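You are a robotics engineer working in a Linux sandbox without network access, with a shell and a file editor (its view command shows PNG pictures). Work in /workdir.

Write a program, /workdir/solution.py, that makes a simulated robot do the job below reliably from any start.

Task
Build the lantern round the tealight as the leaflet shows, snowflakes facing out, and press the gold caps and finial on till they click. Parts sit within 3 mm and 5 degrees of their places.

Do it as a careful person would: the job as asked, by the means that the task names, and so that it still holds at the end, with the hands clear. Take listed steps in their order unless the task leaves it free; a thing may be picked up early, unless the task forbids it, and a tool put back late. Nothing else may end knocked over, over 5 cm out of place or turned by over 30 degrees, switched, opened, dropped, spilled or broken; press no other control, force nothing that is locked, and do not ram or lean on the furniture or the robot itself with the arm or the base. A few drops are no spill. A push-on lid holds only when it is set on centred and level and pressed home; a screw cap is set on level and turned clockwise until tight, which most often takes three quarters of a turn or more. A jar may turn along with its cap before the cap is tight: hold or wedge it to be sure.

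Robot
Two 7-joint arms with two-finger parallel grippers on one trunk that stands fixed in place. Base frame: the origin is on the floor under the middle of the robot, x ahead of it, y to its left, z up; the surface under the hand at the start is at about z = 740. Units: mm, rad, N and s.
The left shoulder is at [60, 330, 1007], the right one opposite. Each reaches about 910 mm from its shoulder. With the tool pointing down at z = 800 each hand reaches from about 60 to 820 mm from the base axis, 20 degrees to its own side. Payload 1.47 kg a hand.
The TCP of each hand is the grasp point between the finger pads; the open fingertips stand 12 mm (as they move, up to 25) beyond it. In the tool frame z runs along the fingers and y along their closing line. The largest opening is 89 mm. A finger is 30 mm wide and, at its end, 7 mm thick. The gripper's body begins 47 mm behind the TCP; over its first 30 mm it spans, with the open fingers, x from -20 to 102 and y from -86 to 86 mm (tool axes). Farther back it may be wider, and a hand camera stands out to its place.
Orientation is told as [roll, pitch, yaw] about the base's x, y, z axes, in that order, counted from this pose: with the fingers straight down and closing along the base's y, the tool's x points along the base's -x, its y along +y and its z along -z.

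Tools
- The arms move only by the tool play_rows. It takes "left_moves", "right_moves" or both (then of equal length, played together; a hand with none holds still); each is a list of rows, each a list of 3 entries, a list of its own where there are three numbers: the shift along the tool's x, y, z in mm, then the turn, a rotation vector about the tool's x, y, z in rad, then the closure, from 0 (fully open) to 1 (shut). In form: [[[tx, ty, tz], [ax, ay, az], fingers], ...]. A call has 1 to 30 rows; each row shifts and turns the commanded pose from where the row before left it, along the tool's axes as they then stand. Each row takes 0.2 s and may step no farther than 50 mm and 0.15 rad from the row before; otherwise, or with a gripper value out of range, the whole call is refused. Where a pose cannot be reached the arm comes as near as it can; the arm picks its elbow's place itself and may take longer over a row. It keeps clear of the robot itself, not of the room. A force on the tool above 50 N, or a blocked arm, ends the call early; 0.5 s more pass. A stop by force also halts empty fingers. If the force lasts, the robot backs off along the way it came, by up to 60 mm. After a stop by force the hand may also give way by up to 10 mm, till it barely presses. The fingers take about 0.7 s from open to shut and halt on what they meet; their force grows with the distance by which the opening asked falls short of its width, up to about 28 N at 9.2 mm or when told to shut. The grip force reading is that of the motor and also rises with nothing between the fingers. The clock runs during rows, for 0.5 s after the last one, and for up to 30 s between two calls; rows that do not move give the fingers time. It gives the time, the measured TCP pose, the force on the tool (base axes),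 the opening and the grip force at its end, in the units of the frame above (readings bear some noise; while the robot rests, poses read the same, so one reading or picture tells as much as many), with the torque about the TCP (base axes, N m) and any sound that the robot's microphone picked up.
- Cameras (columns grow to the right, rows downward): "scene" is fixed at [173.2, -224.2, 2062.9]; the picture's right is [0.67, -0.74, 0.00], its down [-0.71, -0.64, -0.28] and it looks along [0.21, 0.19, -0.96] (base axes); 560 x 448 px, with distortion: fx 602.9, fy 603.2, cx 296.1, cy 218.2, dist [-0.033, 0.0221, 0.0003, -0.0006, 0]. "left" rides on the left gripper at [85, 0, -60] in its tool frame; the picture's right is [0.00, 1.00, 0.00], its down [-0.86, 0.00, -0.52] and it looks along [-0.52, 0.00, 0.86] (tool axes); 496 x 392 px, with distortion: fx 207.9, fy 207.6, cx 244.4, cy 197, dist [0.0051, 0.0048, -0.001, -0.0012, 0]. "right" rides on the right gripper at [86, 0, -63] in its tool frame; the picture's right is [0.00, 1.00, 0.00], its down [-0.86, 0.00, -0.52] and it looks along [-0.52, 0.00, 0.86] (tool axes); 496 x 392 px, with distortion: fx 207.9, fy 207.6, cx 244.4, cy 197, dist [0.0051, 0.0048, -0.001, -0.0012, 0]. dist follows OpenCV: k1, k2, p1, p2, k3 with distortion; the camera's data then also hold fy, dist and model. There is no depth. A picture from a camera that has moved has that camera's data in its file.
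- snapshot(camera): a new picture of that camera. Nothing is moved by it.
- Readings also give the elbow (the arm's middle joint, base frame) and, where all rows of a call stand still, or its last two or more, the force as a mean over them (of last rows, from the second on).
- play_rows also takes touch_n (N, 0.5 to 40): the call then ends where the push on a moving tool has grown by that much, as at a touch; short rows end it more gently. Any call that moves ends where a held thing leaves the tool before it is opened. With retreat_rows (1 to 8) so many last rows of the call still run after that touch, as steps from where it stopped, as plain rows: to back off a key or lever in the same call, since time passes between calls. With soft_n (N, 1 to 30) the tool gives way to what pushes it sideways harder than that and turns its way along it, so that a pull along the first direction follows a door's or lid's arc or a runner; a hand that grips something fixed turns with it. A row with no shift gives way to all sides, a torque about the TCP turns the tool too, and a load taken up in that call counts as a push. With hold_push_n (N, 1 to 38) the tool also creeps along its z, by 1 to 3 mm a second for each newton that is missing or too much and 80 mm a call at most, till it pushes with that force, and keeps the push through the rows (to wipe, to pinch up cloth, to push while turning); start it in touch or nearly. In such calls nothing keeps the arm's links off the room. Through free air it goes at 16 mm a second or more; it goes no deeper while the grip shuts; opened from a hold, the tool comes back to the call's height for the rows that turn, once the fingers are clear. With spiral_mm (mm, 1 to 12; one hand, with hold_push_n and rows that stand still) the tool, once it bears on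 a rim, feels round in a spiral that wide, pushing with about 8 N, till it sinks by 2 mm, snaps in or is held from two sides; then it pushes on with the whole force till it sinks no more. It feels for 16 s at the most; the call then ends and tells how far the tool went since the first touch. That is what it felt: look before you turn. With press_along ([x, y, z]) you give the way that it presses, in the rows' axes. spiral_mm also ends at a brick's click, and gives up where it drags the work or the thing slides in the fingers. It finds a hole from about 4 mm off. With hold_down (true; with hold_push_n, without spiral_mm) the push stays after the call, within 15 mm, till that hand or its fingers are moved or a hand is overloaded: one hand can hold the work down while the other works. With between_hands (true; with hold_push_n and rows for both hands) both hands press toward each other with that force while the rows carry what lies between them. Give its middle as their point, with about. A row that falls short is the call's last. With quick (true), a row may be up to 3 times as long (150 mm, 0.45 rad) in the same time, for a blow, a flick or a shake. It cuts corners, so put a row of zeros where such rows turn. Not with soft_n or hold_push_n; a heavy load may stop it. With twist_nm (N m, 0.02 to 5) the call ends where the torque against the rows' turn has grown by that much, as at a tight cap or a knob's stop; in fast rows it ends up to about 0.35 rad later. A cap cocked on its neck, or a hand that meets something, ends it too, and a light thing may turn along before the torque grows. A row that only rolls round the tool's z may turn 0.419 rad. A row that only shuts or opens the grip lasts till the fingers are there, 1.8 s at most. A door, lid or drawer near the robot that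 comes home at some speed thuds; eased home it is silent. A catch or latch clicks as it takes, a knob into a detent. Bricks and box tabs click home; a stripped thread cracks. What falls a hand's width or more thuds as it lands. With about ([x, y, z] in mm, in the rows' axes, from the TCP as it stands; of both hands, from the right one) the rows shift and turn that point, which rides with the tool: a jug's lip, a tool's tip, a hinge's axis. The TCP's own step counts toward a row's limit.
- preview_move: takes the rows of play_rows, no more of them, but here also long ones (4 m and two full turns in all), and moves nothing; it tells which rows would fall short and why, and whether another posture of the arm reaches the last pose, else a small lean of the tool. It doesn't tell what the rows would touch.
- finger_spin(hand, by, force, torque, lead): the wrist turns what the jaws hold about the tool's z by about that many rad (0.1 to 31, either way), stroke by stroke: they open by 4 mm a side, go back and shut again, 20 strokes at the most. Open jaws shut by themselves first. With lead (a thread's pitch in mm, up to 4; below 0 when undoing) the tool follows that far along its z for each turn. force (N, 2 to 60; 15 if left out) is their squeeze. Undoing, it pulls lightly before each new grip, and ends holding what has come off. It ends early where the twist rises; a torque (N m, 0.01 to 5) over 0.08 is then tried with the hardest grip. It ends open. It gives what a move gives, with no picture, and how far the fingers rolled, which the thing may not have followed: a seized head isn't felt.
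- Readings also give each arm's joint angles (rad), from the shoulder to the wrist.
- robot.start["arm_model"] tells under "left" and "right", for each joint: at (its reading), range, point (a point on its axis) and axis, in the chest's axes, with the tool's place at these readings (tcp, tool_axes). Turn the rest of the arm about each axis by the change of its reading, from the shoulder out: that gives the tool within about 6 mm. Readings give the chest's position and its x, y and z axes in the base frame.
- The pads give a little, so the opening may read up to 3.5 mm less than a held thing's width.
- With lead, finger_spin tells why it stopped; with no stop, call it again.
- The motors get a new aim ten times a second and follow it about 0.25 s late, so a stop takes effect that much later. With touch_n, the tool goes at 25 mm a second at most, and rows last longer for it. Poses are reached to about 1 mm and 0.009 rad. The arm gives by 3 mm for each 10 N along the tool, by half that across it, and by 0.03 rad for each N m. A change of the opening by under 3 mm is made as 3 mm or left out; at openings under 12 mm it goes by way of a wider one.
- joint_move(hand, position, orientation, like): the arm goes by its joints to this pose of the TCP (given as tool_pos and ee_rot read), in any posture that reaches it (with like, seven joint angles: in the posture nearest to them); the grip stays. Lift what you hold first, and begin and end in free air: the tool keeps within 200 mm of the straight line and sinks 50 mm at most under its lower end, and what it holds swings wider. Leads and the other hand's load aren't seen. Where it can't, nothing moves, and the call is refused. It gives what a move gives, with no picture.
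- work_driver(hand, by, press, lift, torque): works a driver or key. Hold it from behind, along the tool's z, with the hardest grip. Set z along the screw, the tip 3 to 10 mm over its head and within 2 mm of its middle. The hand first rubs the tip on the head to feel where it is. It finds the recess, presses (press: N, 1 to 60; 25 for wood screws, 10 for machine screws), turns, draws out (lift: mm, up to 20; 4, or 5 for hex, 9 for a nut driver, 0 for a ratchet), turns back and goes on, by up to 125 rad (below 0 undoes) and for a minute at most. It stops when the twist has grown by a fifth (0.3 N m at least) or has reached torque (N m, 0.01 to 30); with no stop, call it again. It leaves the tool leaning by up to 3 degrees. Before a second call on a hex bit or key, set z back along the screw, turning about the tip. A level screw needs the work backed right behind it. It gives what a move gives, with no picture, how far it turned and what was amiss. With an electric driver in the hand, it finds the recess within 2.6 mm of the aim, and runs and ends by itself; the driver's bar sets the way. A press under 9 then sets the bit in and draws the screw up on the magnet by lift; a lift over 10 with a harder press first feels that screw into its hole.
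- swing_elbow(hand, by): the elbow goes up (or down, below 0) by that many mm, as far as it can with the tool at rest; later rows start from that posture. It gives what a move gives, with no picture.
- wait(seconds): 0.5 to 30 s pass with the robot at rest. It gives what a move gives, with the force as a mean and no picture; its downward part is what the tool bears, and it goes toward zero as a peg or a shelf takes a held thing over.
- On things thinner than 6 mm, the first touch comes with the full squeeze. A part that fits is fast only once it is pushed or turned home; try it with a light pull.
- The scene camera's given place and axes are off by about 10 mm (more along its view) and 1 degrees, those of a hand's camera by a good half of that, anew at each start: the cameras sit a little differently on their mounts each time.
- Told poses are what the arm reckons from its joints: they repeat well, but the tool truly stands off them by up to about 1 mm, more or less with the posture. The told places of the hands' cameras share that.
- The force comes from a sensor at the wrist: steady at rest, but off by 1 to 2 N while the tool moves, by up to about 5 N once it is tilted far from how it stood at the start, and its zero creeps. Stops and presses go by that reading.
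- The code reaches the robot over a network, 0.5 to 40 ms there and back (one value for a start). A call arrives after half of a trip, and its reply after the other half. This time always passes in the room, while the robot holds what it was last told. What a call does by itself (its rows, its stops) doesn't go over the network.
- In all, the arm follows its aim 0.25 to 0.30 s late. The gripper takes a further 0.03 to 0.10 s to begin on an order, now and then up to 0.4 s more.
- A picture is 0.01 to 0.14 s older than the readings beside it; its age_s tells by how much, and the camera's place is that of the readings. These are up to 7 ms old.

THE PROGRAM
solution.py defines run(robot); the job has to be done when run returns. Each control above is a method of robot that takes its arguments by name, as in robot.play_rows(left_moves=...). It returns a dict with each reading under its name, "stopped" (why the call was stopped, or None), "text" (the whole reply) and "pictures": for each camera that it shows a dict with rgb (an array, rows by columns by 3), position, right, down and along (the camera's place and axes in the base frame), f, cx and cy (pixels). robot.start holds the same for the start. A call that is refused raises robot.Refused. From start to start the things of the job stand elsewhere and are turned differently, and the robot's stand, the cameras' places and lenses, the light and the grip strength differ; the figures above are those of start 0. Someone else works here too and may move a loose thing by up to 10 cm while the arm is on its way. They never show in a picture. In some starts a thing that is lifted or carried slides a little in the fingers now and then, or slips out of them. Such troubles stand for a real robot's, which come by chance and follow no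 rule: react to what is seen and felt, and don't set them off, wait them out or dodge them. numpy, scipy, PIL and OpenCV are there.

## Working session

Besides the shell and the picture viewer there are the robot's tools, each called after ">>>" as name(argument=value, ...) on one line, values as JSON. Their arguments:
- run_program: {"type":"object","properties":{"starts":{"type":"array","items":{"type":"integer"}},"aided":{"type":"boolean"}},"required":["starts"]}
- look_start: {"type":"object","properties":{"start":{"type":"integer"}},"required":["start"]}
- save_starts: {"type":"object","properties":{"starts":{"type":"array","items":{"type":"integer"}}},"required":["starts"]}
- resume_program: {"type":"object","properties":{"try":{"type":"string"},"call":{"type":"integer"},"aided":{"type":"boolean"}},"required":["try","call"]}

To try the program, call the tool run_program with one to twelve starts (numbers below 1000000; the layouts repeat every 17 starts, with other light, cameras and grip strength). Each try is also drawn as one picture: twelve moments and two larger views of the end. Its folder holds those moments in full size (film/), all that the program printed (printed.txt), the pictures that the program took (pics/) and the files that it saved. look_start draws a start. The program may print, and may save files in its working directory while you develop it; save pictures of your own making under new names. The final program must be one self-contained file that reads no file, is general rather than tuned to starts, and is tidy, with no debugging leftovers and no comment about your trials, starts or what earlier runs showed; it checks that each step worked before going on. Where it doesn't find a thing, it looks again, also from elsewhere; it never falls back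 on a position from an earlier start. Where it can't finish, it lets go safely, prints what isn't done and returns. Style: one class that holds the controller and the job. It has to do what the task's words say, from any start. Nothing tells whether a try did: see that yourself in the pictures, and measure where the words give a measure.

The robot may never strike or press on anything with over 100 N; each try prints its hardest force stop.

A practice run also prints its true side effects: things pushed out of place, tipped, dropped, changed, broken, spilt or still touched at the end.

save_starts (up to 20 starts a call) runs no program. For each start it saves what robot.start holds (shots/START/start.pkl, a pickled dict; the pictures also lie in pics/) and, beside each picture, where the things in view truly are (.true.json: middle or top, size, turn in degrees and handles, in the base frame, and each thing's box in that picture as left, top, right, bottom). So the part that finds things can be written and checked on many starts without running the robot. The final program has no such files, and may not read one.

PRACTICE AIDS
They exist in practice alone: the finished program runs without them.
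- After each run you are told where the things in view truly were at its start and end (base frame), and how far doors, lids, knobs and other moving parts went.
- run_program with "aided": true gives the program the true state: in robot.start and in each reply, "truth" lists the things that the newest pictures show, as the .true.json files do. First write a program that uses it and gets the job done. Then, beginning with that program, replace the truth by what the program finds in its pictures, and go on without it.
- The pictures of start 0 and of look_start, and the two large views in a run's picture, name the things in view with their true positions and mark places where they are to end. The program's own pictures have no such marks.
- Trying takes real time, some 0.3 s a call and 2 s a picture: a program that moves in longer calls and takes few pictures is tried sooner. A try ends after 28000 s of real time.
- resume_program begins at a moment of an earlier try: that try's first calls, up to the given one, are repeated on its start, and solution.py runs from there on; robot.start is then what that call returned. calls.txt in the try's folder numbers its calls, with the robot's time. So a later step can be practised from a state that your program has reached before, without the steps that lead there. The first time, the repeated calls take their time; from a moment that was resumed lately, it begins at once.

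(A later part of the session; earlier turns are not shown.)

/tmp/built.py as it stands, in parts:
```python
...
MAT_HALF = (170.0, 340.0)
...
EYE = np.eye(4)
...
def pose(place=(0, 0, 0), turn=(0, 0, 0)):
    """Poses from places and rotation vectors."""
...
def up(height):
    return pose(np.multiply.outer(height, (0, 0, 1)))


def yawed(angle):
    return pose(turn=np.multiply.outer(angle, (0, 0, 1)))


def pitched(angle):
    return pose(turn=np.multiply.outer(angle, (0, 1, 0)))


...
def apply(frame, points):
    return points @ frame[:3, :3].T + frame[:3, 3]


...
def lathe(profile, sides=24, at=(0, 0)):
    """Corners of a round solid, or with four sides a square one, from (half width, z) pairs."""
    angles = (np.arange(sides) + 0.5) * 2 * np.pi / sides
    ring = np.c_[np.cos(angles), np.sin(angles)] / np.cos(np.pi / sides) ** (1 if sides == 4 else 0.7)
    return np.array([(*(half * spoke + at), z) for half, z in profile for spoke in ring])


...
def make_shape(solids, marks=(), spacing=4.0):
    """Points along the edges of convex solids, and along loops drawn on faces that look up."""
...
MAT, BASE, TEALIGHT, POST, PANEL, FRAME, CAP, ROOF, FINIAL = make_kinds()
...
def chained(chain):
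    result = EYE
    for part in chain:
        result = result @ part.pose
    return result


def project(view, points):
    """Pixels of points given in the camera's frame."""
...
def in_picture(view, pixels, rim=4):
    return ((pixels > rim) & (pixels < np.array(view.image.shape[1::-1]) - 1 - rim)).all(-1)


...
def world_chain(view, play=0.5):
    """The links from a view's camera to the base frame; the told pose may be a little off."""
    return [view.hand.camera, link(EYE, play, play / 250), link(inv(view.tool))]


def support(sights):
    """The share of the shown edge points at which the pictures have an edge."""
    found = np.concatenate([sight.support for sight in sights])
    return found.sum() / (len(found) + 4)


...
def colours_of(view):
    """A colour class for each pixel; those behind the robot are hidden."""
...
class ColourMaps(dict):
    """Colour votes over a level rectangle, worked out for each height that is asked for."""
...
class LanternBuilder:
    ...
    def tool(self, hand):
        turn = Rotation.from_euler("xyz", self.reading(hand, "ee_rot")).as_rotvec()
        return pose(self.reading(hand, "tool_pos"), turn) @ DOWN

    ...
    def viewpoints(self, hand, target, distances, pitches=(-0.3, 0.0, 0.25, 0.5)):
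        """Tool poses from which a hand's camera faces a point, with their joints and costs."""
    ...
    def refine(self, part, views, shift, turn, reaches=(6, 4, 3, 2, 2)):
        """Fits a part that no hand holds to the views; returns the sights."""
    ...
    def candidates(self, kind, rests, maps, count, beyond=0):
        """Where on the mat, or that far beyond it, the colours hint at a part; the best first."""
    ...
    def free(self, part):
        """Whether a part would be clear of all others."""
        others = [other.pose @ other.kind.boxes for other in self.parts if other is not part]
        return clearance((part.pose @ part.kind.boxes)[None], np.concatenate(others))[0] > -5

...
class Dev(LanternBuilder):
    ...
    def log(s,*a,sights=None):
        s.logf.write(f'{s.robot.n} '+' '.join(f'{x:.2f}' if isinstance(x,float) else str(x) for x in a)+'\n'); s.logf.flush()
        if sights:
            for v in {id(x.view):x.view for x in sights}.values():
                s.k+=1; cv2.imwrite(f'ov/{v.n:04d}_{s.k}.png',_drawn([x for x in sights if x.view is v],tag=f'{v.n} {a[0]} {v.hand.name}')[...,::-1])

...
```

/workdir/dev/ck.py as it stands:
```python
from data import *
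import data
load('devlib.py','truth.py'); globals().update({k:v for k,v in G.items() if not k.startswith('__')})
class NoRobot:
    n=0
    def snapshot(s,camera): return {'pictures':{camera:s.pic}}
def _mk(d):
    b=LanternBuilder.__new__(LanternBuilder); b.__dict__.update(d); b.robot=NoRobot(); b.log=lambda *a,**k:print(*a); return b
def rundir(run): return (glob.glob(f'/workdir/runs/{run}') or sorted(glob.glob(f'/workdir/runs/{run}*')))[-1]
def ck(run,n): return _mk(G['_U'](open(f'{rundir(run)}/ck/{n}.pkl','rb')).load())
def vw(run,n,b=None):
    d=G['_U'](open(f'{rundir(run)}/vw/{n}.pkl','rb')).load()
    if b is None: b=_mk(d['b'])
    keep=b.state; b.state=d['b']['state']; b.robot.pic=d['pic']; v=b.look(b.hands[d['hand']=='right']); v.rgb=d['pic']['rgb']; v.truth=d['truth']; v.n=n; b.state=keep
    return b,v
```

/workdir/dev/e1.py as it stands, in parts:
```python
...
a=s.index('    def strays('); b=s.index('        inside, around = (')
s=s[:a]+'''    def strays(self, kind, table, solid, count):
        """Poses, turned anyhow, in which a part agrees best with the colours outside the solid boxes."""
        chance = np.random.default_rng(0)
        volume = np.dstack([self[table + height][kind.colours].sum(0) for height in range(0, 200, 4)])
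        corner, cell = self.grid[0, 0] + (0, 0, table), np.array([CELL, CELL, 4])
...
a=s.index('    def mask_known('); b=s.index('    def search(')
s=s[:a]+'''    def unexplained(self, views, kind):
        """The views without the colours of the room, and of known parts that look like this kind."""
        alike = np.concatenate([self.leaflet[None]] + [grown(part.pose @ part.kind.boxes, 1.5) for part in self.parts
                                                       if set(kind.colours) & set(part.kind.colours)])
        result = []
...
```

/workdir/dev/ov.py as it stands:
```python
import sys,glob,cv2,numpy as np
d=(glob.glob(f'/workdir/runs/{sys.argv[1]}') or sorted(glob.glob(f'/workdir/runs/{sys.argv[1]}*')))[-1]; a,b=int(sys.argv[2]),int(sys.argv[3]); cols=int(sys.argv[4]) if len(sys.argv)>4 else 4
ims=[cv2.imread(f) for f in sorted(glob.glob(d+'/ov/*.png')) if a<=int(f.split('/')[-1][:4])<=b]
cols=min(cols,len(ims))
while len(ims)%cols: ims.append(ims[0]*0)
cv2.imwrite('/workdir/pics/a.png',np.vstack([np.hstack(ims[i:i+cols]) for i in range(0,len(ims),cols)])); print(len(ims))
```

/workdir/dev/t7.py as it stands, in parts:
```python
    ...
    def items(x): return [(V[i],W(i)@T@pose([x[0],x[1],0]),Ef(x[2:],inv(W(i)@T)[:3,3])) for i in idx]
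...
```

```bash
cd /workdir/dev; cat > d2.py <<'E'
from ck import *
ims=[]
for run,n in (('023_start9',429),('023_start9',432),('023_start9',484),('023_start8',365),('023_start8',369),('023_start1',486),('023_start1',488),('023_start1',596)):
    fs=sorted(int(f.split('/')[-1][:-4]) for f in glob.glob(rundir(run)+'/vw/*.pkl')); n=min(f for f in fs if f>=n)
    b,v=vw(run,n); h=v.hand
    caps=[p for p in b.parts if p.kind in(CAP,)]
    P=[(v.tool@h.hold if h.part is p else p.pose) for p in caps]
    if n>590: P=[b.base.pose@up(168)]
    C=chained(world_chain(v)); T=min(P,key=lambda T:norm(apply(C,T[:3,3])))
    u=project(v,apply(C,apply(T,(0,0,8.)))).round().astype(int); r=34
    im=np.pad(v.rgb,((r,r),(r,r),(0,0)))[u[1]:u[1]+2*r,u[0]:u[0]+2*r]
    ims.append(cv2.resize((255*(im/255)**0.7).astype(np.uint8),(280,280),interpolation=cv2.INTER_CUBIC))
cv2.imwrite('/workdir/pics/a.png',np.vstack([np.hstack(ims[:4]),np.hstack(ims[4:])])[...,::-1])
E
python d2.py
```

```text
(no output)
```

View /workdir/pics/a.png

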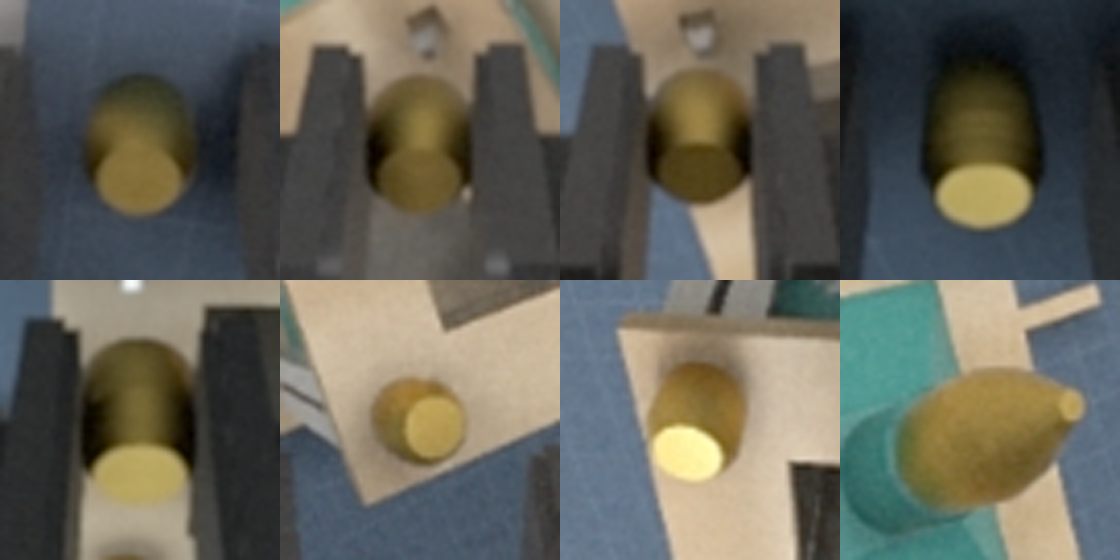

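```bash
cd /workdir/dev; cat > d3.py <<'E'
from ck import *
import re,warnings; warnings.simplefilter('ignore')
sets={'cap':[], 'finial':[]}
for run in ('023_start1','023_start8','023_start9','023_start17','021_start6','021_start2'):
    fs=sorted(int(f.split('/')[-1][:-4]) for f in glob.glob(rundir(run)+'/vw/*.pkl'))
    for l in open(rundir(run)+'/log.txt'):
        m=re.match(r'(\d+) identify \[(.*?)\] (cap|fin)(\d+)/(-?\d+):([\d.]+)',l)
        if not m or float(m[6])<0.7: continue
        n=int(m[1]); at=np.array(m[2].split(),float); kind=CAP if m[3]=='cap' else FINIAL
        b=None; V=[]
        for f in [f for f in fs if f<=n][-3:][::-1]:
            b,v=vw(run,f,b); V.append(v)
        for p in b.parts:
            if norm(apply(p.pose,p.kind.middle)-at)<5: p.pose=up(-500)
        tilt=np.radians(float(m[4])); tilt=0 if tilt<0.1 else tilt
        sets[kind.name].append((b,V,pose(at)@yawed(np.radians(float(m[5])))@pitched(tilt)@pose(-kind.middle)))
print({k:len(v) for k,v in sets.items()})
def score(kind,prof,marks=()):
    k=Record(**vars(kind)); k.shape=make_shape([lathe(prof)],marks,2.5); S=[]
    for b,V,T in sets[kind.name]:
        p=Record(kind=k,pose=T,seat=None); S.append(support(b.refine(p,V,(1,1,0.3),(0.005,0.005,0.005) if T[2,2]>0.9 else 0.03,(3,2,2))))
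    return np.mean(S)
def descend(kind,x,prof,steps):
    x=np.array(x,float); best=score(kind,prof(x)); print(x,best)
    for f in (1,1,0.5):
        for i in range(len(x)):
            for s in (1,-1):
                y=x.copy(); y[i]+=s*f*steps[i]; c=score(kind,prof(y))
                if c>best+0.001: x,best=y,c; break
        print(x,round(best,3),flush=True)
import sys
if sys.argv[1]=='c': descend(CAP,[8,8,10,5.4,16],lambda x:[(x[0],0),(x[1],x[2]),(x[3],x[4])],[.3,.3,1.5,.3,.5])
else: descend(FINIAL,[9.3,9.9,7,9,15,1.5,28],lambda x:[(x[0],0),(x[1],x[2]),(x[3],x[4]),(x[5],x[6])],[.5,.3,2,.4,1.5,.4,.7])
E
(timeout 550 python d3.py c > /tmp/a.txt 2>&1 & timeout 550 python d3.py f > /tmp/b.txt 2>&1; wait); cat /tmp/a.txt /tmp/b.txt
```

```text
{'cap': 35, 'finial': 9}
[ 8.   8.  10.   5.4 16. ] 0.8433537891334258
[ 8.   8.3 10.   5.4 16. ] 0.851
[ 8.   8.3 10.   5.4 16. ] 0.851
[ 7.8  8.3 10.   5.4 16. ] 0.854
{'cap': 35, 'finial': 9}
[ 9.3  9.9  7.   9.  15.   1.5 28. ] 0.7145629263300344
[ 9.8 10.2  7.   9.  15.   1.9 28. ] 0.761
[ 9.8 10.2  9.   9.  15.   1.9 28. ] 0.765
[ 9.8 10.1  9.   9.2 15.   1.9 27.6] 0.771
```

```bash
cd /workdir/runs; awk '$1>=222 && $1<=325' 023_start9/log.txt | cut -c1-110 | grep -vE "at seat|\] cap[0-9/-]*:0\.[012]|press" | head -32; echo; awk '$1>=283 && $1<=352' 023_start1/log.txt | cut -c1-110 | grep -vE "lantern"| head -30;  python ../dev/ov.py 023_start9 300 316 4
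```

```text
222 sight panel right 0.95 77 0.76 0.01
224 sight panel right 0.76 87 0.53 0.01
229 width 1.90
230 hand over right 13.96 [ 439.2  108.7 1036.1] [ 0.8 -0.6  0.1]
235 measure 2 0.79 0.78  grip [ 0.5 -0.5] -2 alt [ 0.5 -0.6] 0
238 sight panel left 0.95 94 1.81 0.01
240 sight panel left 0.93 94 0.39 0.00
241 width 1.90
243 hand over left 0.99 [ 346.4  -47.2 1022.8] [ 0.7 -0.7  0.3]
247 measure 2 0.82 0.81  grip [-0.9  0.1] -6 alt [-2.   0.5] -5
250 sight panel right 0.93 100 1.07 0.00
252 sight panel right 0.91 75 0.15 0.00
253 width 1.90
260 lantern 0.71 [ 0.1 -0.8  1. ] 2
260 lantern 0.61 [0.  0.1 1.1] 0
260 lantern 0.81 [ 0. -0.  1.] 0
260 measure 2 0.89 0.90  grip [-0.1 -0.4] 4 alt [-0.1 -0.5] 4
263 entered [ 0.  -0.7 -6.8] [-0.3 -0.1  0.3]
265 seated 0.04 [-0.6  0.   0.8] [0.3 0.8]
267 == CK panel t530 real643
267 choice panel left 2.59 [688.  155.1 747.4] z [ 0.   0.4 -0.9] 
271 sight panel left 0.95 77 1.35 0.00
273 sight panel left 0.73 89 0.14 0.02
278 width 1.90
284 lantern 0.73 [0.3 2.1 0. ] -1
284 measure 2 0.86 0.88  grip [-0.4  0.1] -2 alt [-0.5  0.2] -1
289 entered [ 0.4  0.2 -6.7] [-0.4  0.5 -0.5]
291 seated 0.29 [-0.4  0.6  0.5] [ 0.7 -0.1]
293 == CK panel t582 real714
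293 choice panel left 5.44 [777.7 155.7 747.1] z [ 0.  -0.6 -0.8] 
296 sight panel left 0.95 77 0.83 0.01
298 sight panel left 0.77 65 0.35 0.00

284 width 2.40
285 hand over right 12.77 [480.   70.5 990.9] [0.  0.2 1. ]
289 measure 2 0.39 0.88 SLID grip [-6.3 10. ] -6 alt [-6.3 10. ] -6
294 sight panel left 0.49 89 1.69 0.03
296 sight panel left 0.42 91 0.05 0.00
298 TROUBLE the left hand missed the panel
298 hand over right 12.75 [479.2  70.4 990.9] [0.  0.2 1. ]
304 measure 2 0.85 0.85  grip [-0.2  0.3] -2 alt [-0.2  0.4] -1
309 sight panel left 0.57 88 1.51 0.03
311 sight panel left 0.32 92 0.46 0.01
313 TROUBLE the left hand missed the panel
313 hand over right 12.74 [479.2  70.3 991. ] [0.  0.2 1. ]
319 measure 2 0.95 0.94  grip [-0.1 -0.4] 0 alt [-0.1 -0.6] 0
324 sight panel left 0.52 85 1.30 0.02
326 sight panel left 0.47 94 0.30 0.01
327 width 2.00
329 hand over left 0.81 [480.  -73.8 910.4] [ 0.  -0.1  1. ]
334 measure 2 0.90 0.90  grip [1.2 0.2] 13 alt [1.8 0.6] 6
339 sight panel right 0.66 70 0.71 0.01
341 sight panel right 0.76 92 0.45 0.01
343 width 2.00
349 measure 2 0.58 0.75 SLID grip [-1.1 15.7] -1 alt [-1.1 15.7] -1
352 entered [-0.3  0.4 -6.9] [-0.2 -0.2 -0.4]
12
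```

View /workdir/pics/a.png

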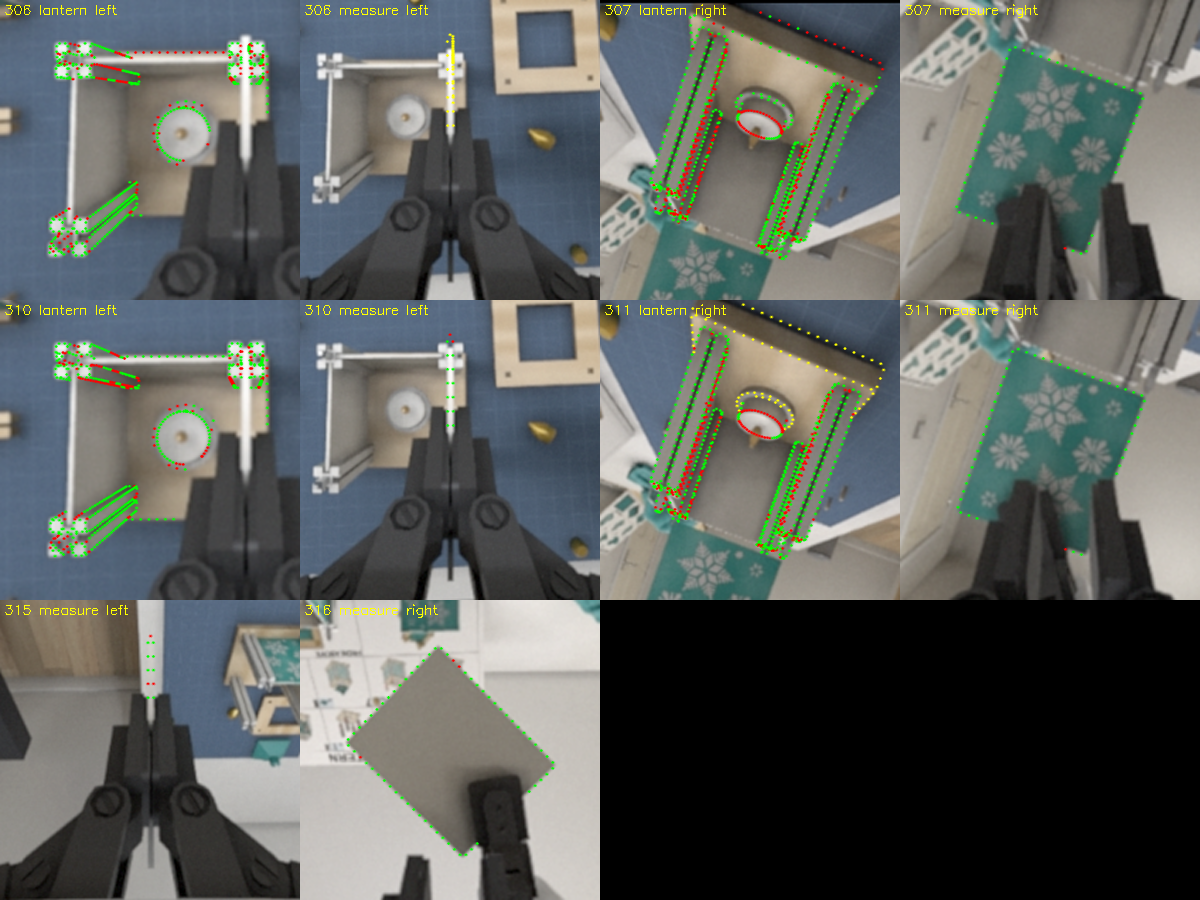

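```bash
cd /workdir/runs; awk '$1>=298 && $1<=372' 023_start9/log.txt | cut -c1-110 | head -42; sed -n '299,308p' 023_start9/trace.txt | cut -c1-130; for s in 1 8 9 17; do grep " lantern" 023_start$s/log.txt | awk '{printf "%s ", $3}'; echo; done
```

```text
298 sight panel left 0.77 65 0.35 0.00
300 width 1.90
307 lantern 0.68 [-0.2  1.   0.2] -1
307 measure 2 0.61 0.87 SLID grip [ 5.  -0.8] 6 alt [ 5.  -0.8] 6
311 lantern 0.70 [0.1 0.1 0.1] 1
311 measure 2 0.90 0.92  grip [-0.5  0.2] -1 alt [-0.6  0.2] 1
311 TROUBLE the panel does not find its way in
311 hand over left 15.28 [ 479.9   44.7 1004.6] [0.  0.7 0.7]
316 measure 2 0.37 0.87 SLID grip [-4.6 -2.4] -4 alt [-4.6 -2.4] -4
320 sight panel right 0.96 111 0.23 0.01
322 sight panel right 0.90 79 0.29 0.00
323 width 1.90
325 hand over right 2.47 [ 480.    44.6 1004.7] [-0.   0.7  0.7]
331 measure 2 0.92 0.93  grip [-1.6  0.1] 0 alt [-2.   0.5] -6
335 sight panel left 0.66 90 1.10 0.01
337 sight panel left 0.58 29 0.38 0.00
338 width 1.90
346 lantern 0.70 [ 0.3 -0.2  0.3] -2
346 measure 2 0.91 0.92  grip [ 1.7 -0.5] 14 alt [ 2.  -1.1] 11
353 entered [-0.3 -0.4 -0.1] [-0.1  0.9  0.7]
356 entered [1.1 1.1 0.2] [-0.3  0.7  0.5]
362 entered [-1.8  0.9  0.1] [0.4 0.6 0.9]
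369 entered [-0.  -1.4 -7.8] [-0.6  0.9 -0.1]
371 seated 1.17 [-0.1  0.9  0.7] [ 0.6 -1.5]
299 t591.2 play_rows left 1 {} [777.5, 164.0, 845.6] F[0.2, 1.0, 0.0] w15.9  
300 t592.5 play_rows left 2 {} [778.1, 163.6, 845.3] F[0.9, 1.1, -0.1] w1.9  
301 t593.9 play_rows left 4 {} [777.3, 163.9, 876.0] F[0.2, 1.0, -0.4] w1.9  
302 t597.5 play_rows right 15 {} [289.4, -439.5, 1089.9] F[-0.4, 0.0, 0.3] w15.9  
303 t598.6 swing_elbow left 0 {'hand': 'left', 'by': 34.005385645700244} [776.9, 163.9, 875.4] F[0.2, 1.0, -0.4] w1.9  
304 t604.5 play_rows left 26 {} [668.0, -166.7, 980.4] F[-0.2, 0.9, -0.4] w1.9  
305 t608.2 play_rows right 15 {} [650.9, -291.4, 950.5] F[-0.2, 0.0, 0.6] w15.9  
306 snap left
307 snap right
308 t617.0 play_rows left 9 {} [661.5, -166.9, 979.3] F[-0.2, 0.8, -0.5] w1.9  
0.81 0.84 0.79 0.82 0.87 0.88 0.89 0.82 0.80 0.78 0.82 0.72 0.78 0.66 0.79 0.77 0.78 0.69 0.72 0.79 0.78 0.79 0.32 0.51 0.77 0.66 
0.82 0.80 0.80 0.80 0.70 0.83 0.79 0.81 0.81 0.81 0.72 0.71 0.78 0.72 0.73 0.81 0.82 0.79 0.79 0.84 0.79 0.58 0.79 0.68 0.65 0.65 0.65 0.74 
0.79 0.84 0.77 0.79 0.81 0.77 0.77 0.79 0.71 0.61 0.81 0.73 0.68 0.70 0.70 0.73 0.73 0.73 0.71 0.77 0.81 0.80 0.80 0.76 0.76 0.85 
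0.54 0.77 0.75 0.76 0.81 0.65 0.78 0.81 0.75 0.76 0.78 0.79 0.73 0.63 0.62 0.63 
```

```bash
cd /workdir/dev; cat > d4.py <<'E'
from ck import *
run='023_start9'
fs=sorted(int(f.split('/')[-1][:-4]) for f in glob.glob(rundir(run)+'/vw/*.pkl'))
b,_=vw(run,74); V=[vw(run,f,b)[1] for f in fs if f<=50]
maps=ColourMaps(V,b.mat.pose[:2,3],np.add(MAT_HALF,130))
for s,sc in b.candidates(CAP,EYE[None],maps,10,130): print(s[0][:3,3],sc,b.free(Record(kind=CAP,pose=s[0])))
P=np.array([810,-134,756.])
for d in ((160,190),(165,205),(160,190,230)):
    print(d,[len(b.viewpoints(h,P,d)[0]) for h in b.hands])
i=np.unravel_index(norm(maps.grid[...,:2]-P[:2],axis=2).argmin(),maps.grid.shape[:2]); print(maps[752][:,i[0],i[1]],maps[756][:,i[0],i[1]],maps[760][:,i[0],i[1]])
ims=[]
for v in V:
    u=project(v,apply(chained(world_chain(v)),P)).round().astype(int); r=16
    if in_picture(v,u,16): 
        im=cv2.resize(v.rgb[u[1]-r:u[1]+r,u[0]-r:u[0]+r],(96,96),interpolation=cv2.INTER_CUBIC)
        c=colours_of(v)[u[1]-r:u[1]+r,u[0]-r:u[0]+r]; pal=np.array([(0,0,0),(255,0,255),(0,0,255),(150,100,50),(255,255,0),(0,200,0),(128,128,128),(255,255,255)],np.uint8)
        ims.append(np.vstack([im,cv2.resize(pal[c],(96,96),interpolation=0)]))
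cv2.imwrite('/workdir/pics/a.png',np.hstack(ims)[...,::-1])
E
python d4.py
```

```text
[ 642.1 -271.8  747.5] 0.8687979 False
[ 812.1 -134.3  747.5] 0.7385992 True
[ 517.1 -304.3  747.5] 0.5837298 False
[ 507.1 -406.8  747.5] 0.5455395 False
[ 544.6 -409.3  747.5] 0.46043316 False
[ 499.6 -421.8  739.5] 0.34507066 True
(160, 190) [0, 0]
(165, 205) [0, 6]
(160, 190, 230) [1, 13]
[0.2 0.  0.  0.  1.  0.  0.  0. ] [0.2 0.  0.  0.  1.  0.  0.  0. ] [0.2 0.  0.  0.  1.  0.  0.  0. ]
```

View /workdir/pics/a.png

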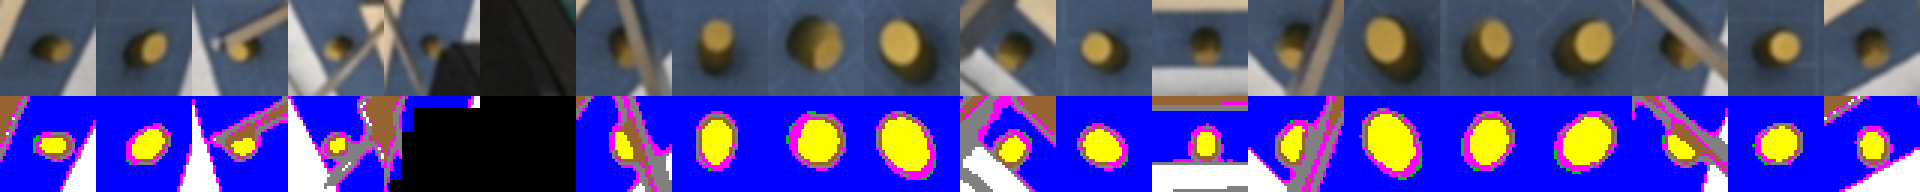

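```bash
cd /workdir/runs; awk '$1>=512 && $1<=592' 023_start1/log.txt | cut -c1-110 | grep -vE "lantern" | head -42; sed -n '545,552p' 023_start1/trace.txt | cut -c1-170; python ../dev/ov.py 023_start1 538 556 5
```

```text
515 sight finial right 0.54 46 0.95 0.01
517 sight finial right 0.24 46 0.51 0.00
519 TROUBLE the finial was not where it had been seen
527 identify [ 673.  -168.6  932.7] fin1/76:0.19 fin1/50:0.15 fin2/-72:0.14
527 at seat finial 0.19 [-0.5 -0.4  8.7]
533 identify [ 648.5 -250.5  757.4] fin91/162:0.97 fin91/162:0.97 fin108/159:0.86 fin109/161:0.86 fin108/-52:0
533 choice finial right 36.98 [ 661.8 -254.9  757.7] z [ 0.3  0.8 -0.5] detour
537 sight finial right 0.73 48 0.26 0.01
539 sight finial right 0.72 46 0.25 0.00
541 width 27.90
544 measure 1 0.46 0.81 SLID grip [ 3.7 -1.7] -260 alt [ 3.7 -1.7] -260
546 set down [ 540.4 -109.2  757.6] [-0.9 -0.5  0. ] 5.12
556 identify [ 673.8 -168.8  924.5] fin1/29:0.15 fin0/119:0.13 fin0/114:0.09
556 at seat finial 0.15 [ 0.1 -0.5  0.5]
562 identify [ 526.5 -118.5  757.1] fin108/-152:0.91 fin107/-149:0.87 fin90/-160:0.79 fin91/-154:0.77 cap89/11
562 choice finial left 10.65 [ 538.3 -112.3  761.4] z [ 0.3  0.1 -1. ] 
567 sight finial left 0.70 60 0.26 0.02
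569 sight finial left 0.52 60 0.96 0.00
571 width 20.10
574 measure 1 0.44 0.77 SLID grip [2.1 3.1] -48 alt [2.1 3.1] -48
578 measure 2 0.55 0.79 SLID grip [0.5 1.4] -58 alt [0.5 1.4] -58
584 entered [ 0.  -0.4 -6. ] [-2.2  0.   1.9]
585 press 8 0.88 [-2.8  1.1  7.6] None
586 press 15 0.87 [-4.8  3.  15.3] None
587 press 22 0.21 [-4.4  3.5 21.2] None
588 press 29 -3.91 [-7.   6.7 25.8] snap
589 press 1.50 -4.01 [-1.3  1.4  2.8] None
591 == CK finial t1148 real1557
545 t1057.1 play_rows right 3 {} [530.2, -117.9, 784.7] F[0.4, -1.1, -0.3] w27.5  
546 t1059.2 play_rows right 13 {'touch_n': 3} [529.7, -118.0, 779.7] F[0.6, -1.0, 0.1] w27.5 stopped in row 8 (right hand): the force on the tool changed by as much as wa
547 t1060.3 play_rows right 2 {} [529.7, -118.0, 779.7] F[0.6, -0.9, -0.2] w42.2  
548 t1063.1 play_rows right 11 {'touch_n': 8} [541.6, -139.5, 824.5] F[-2.0, -0.8, -1.0] w41.5  
549 t1067.0 play_rows right 16 {} [489.9, -39.1, 923.7] F[-1.2, -0.3, -1.2] w42.2  
550 snap right
551 t1069.8 play_rows right 11 {} [522.1, -50.5, 932.2] F[-1.2, -0.5, -0.8] w42.2  
552 snap right
10
```

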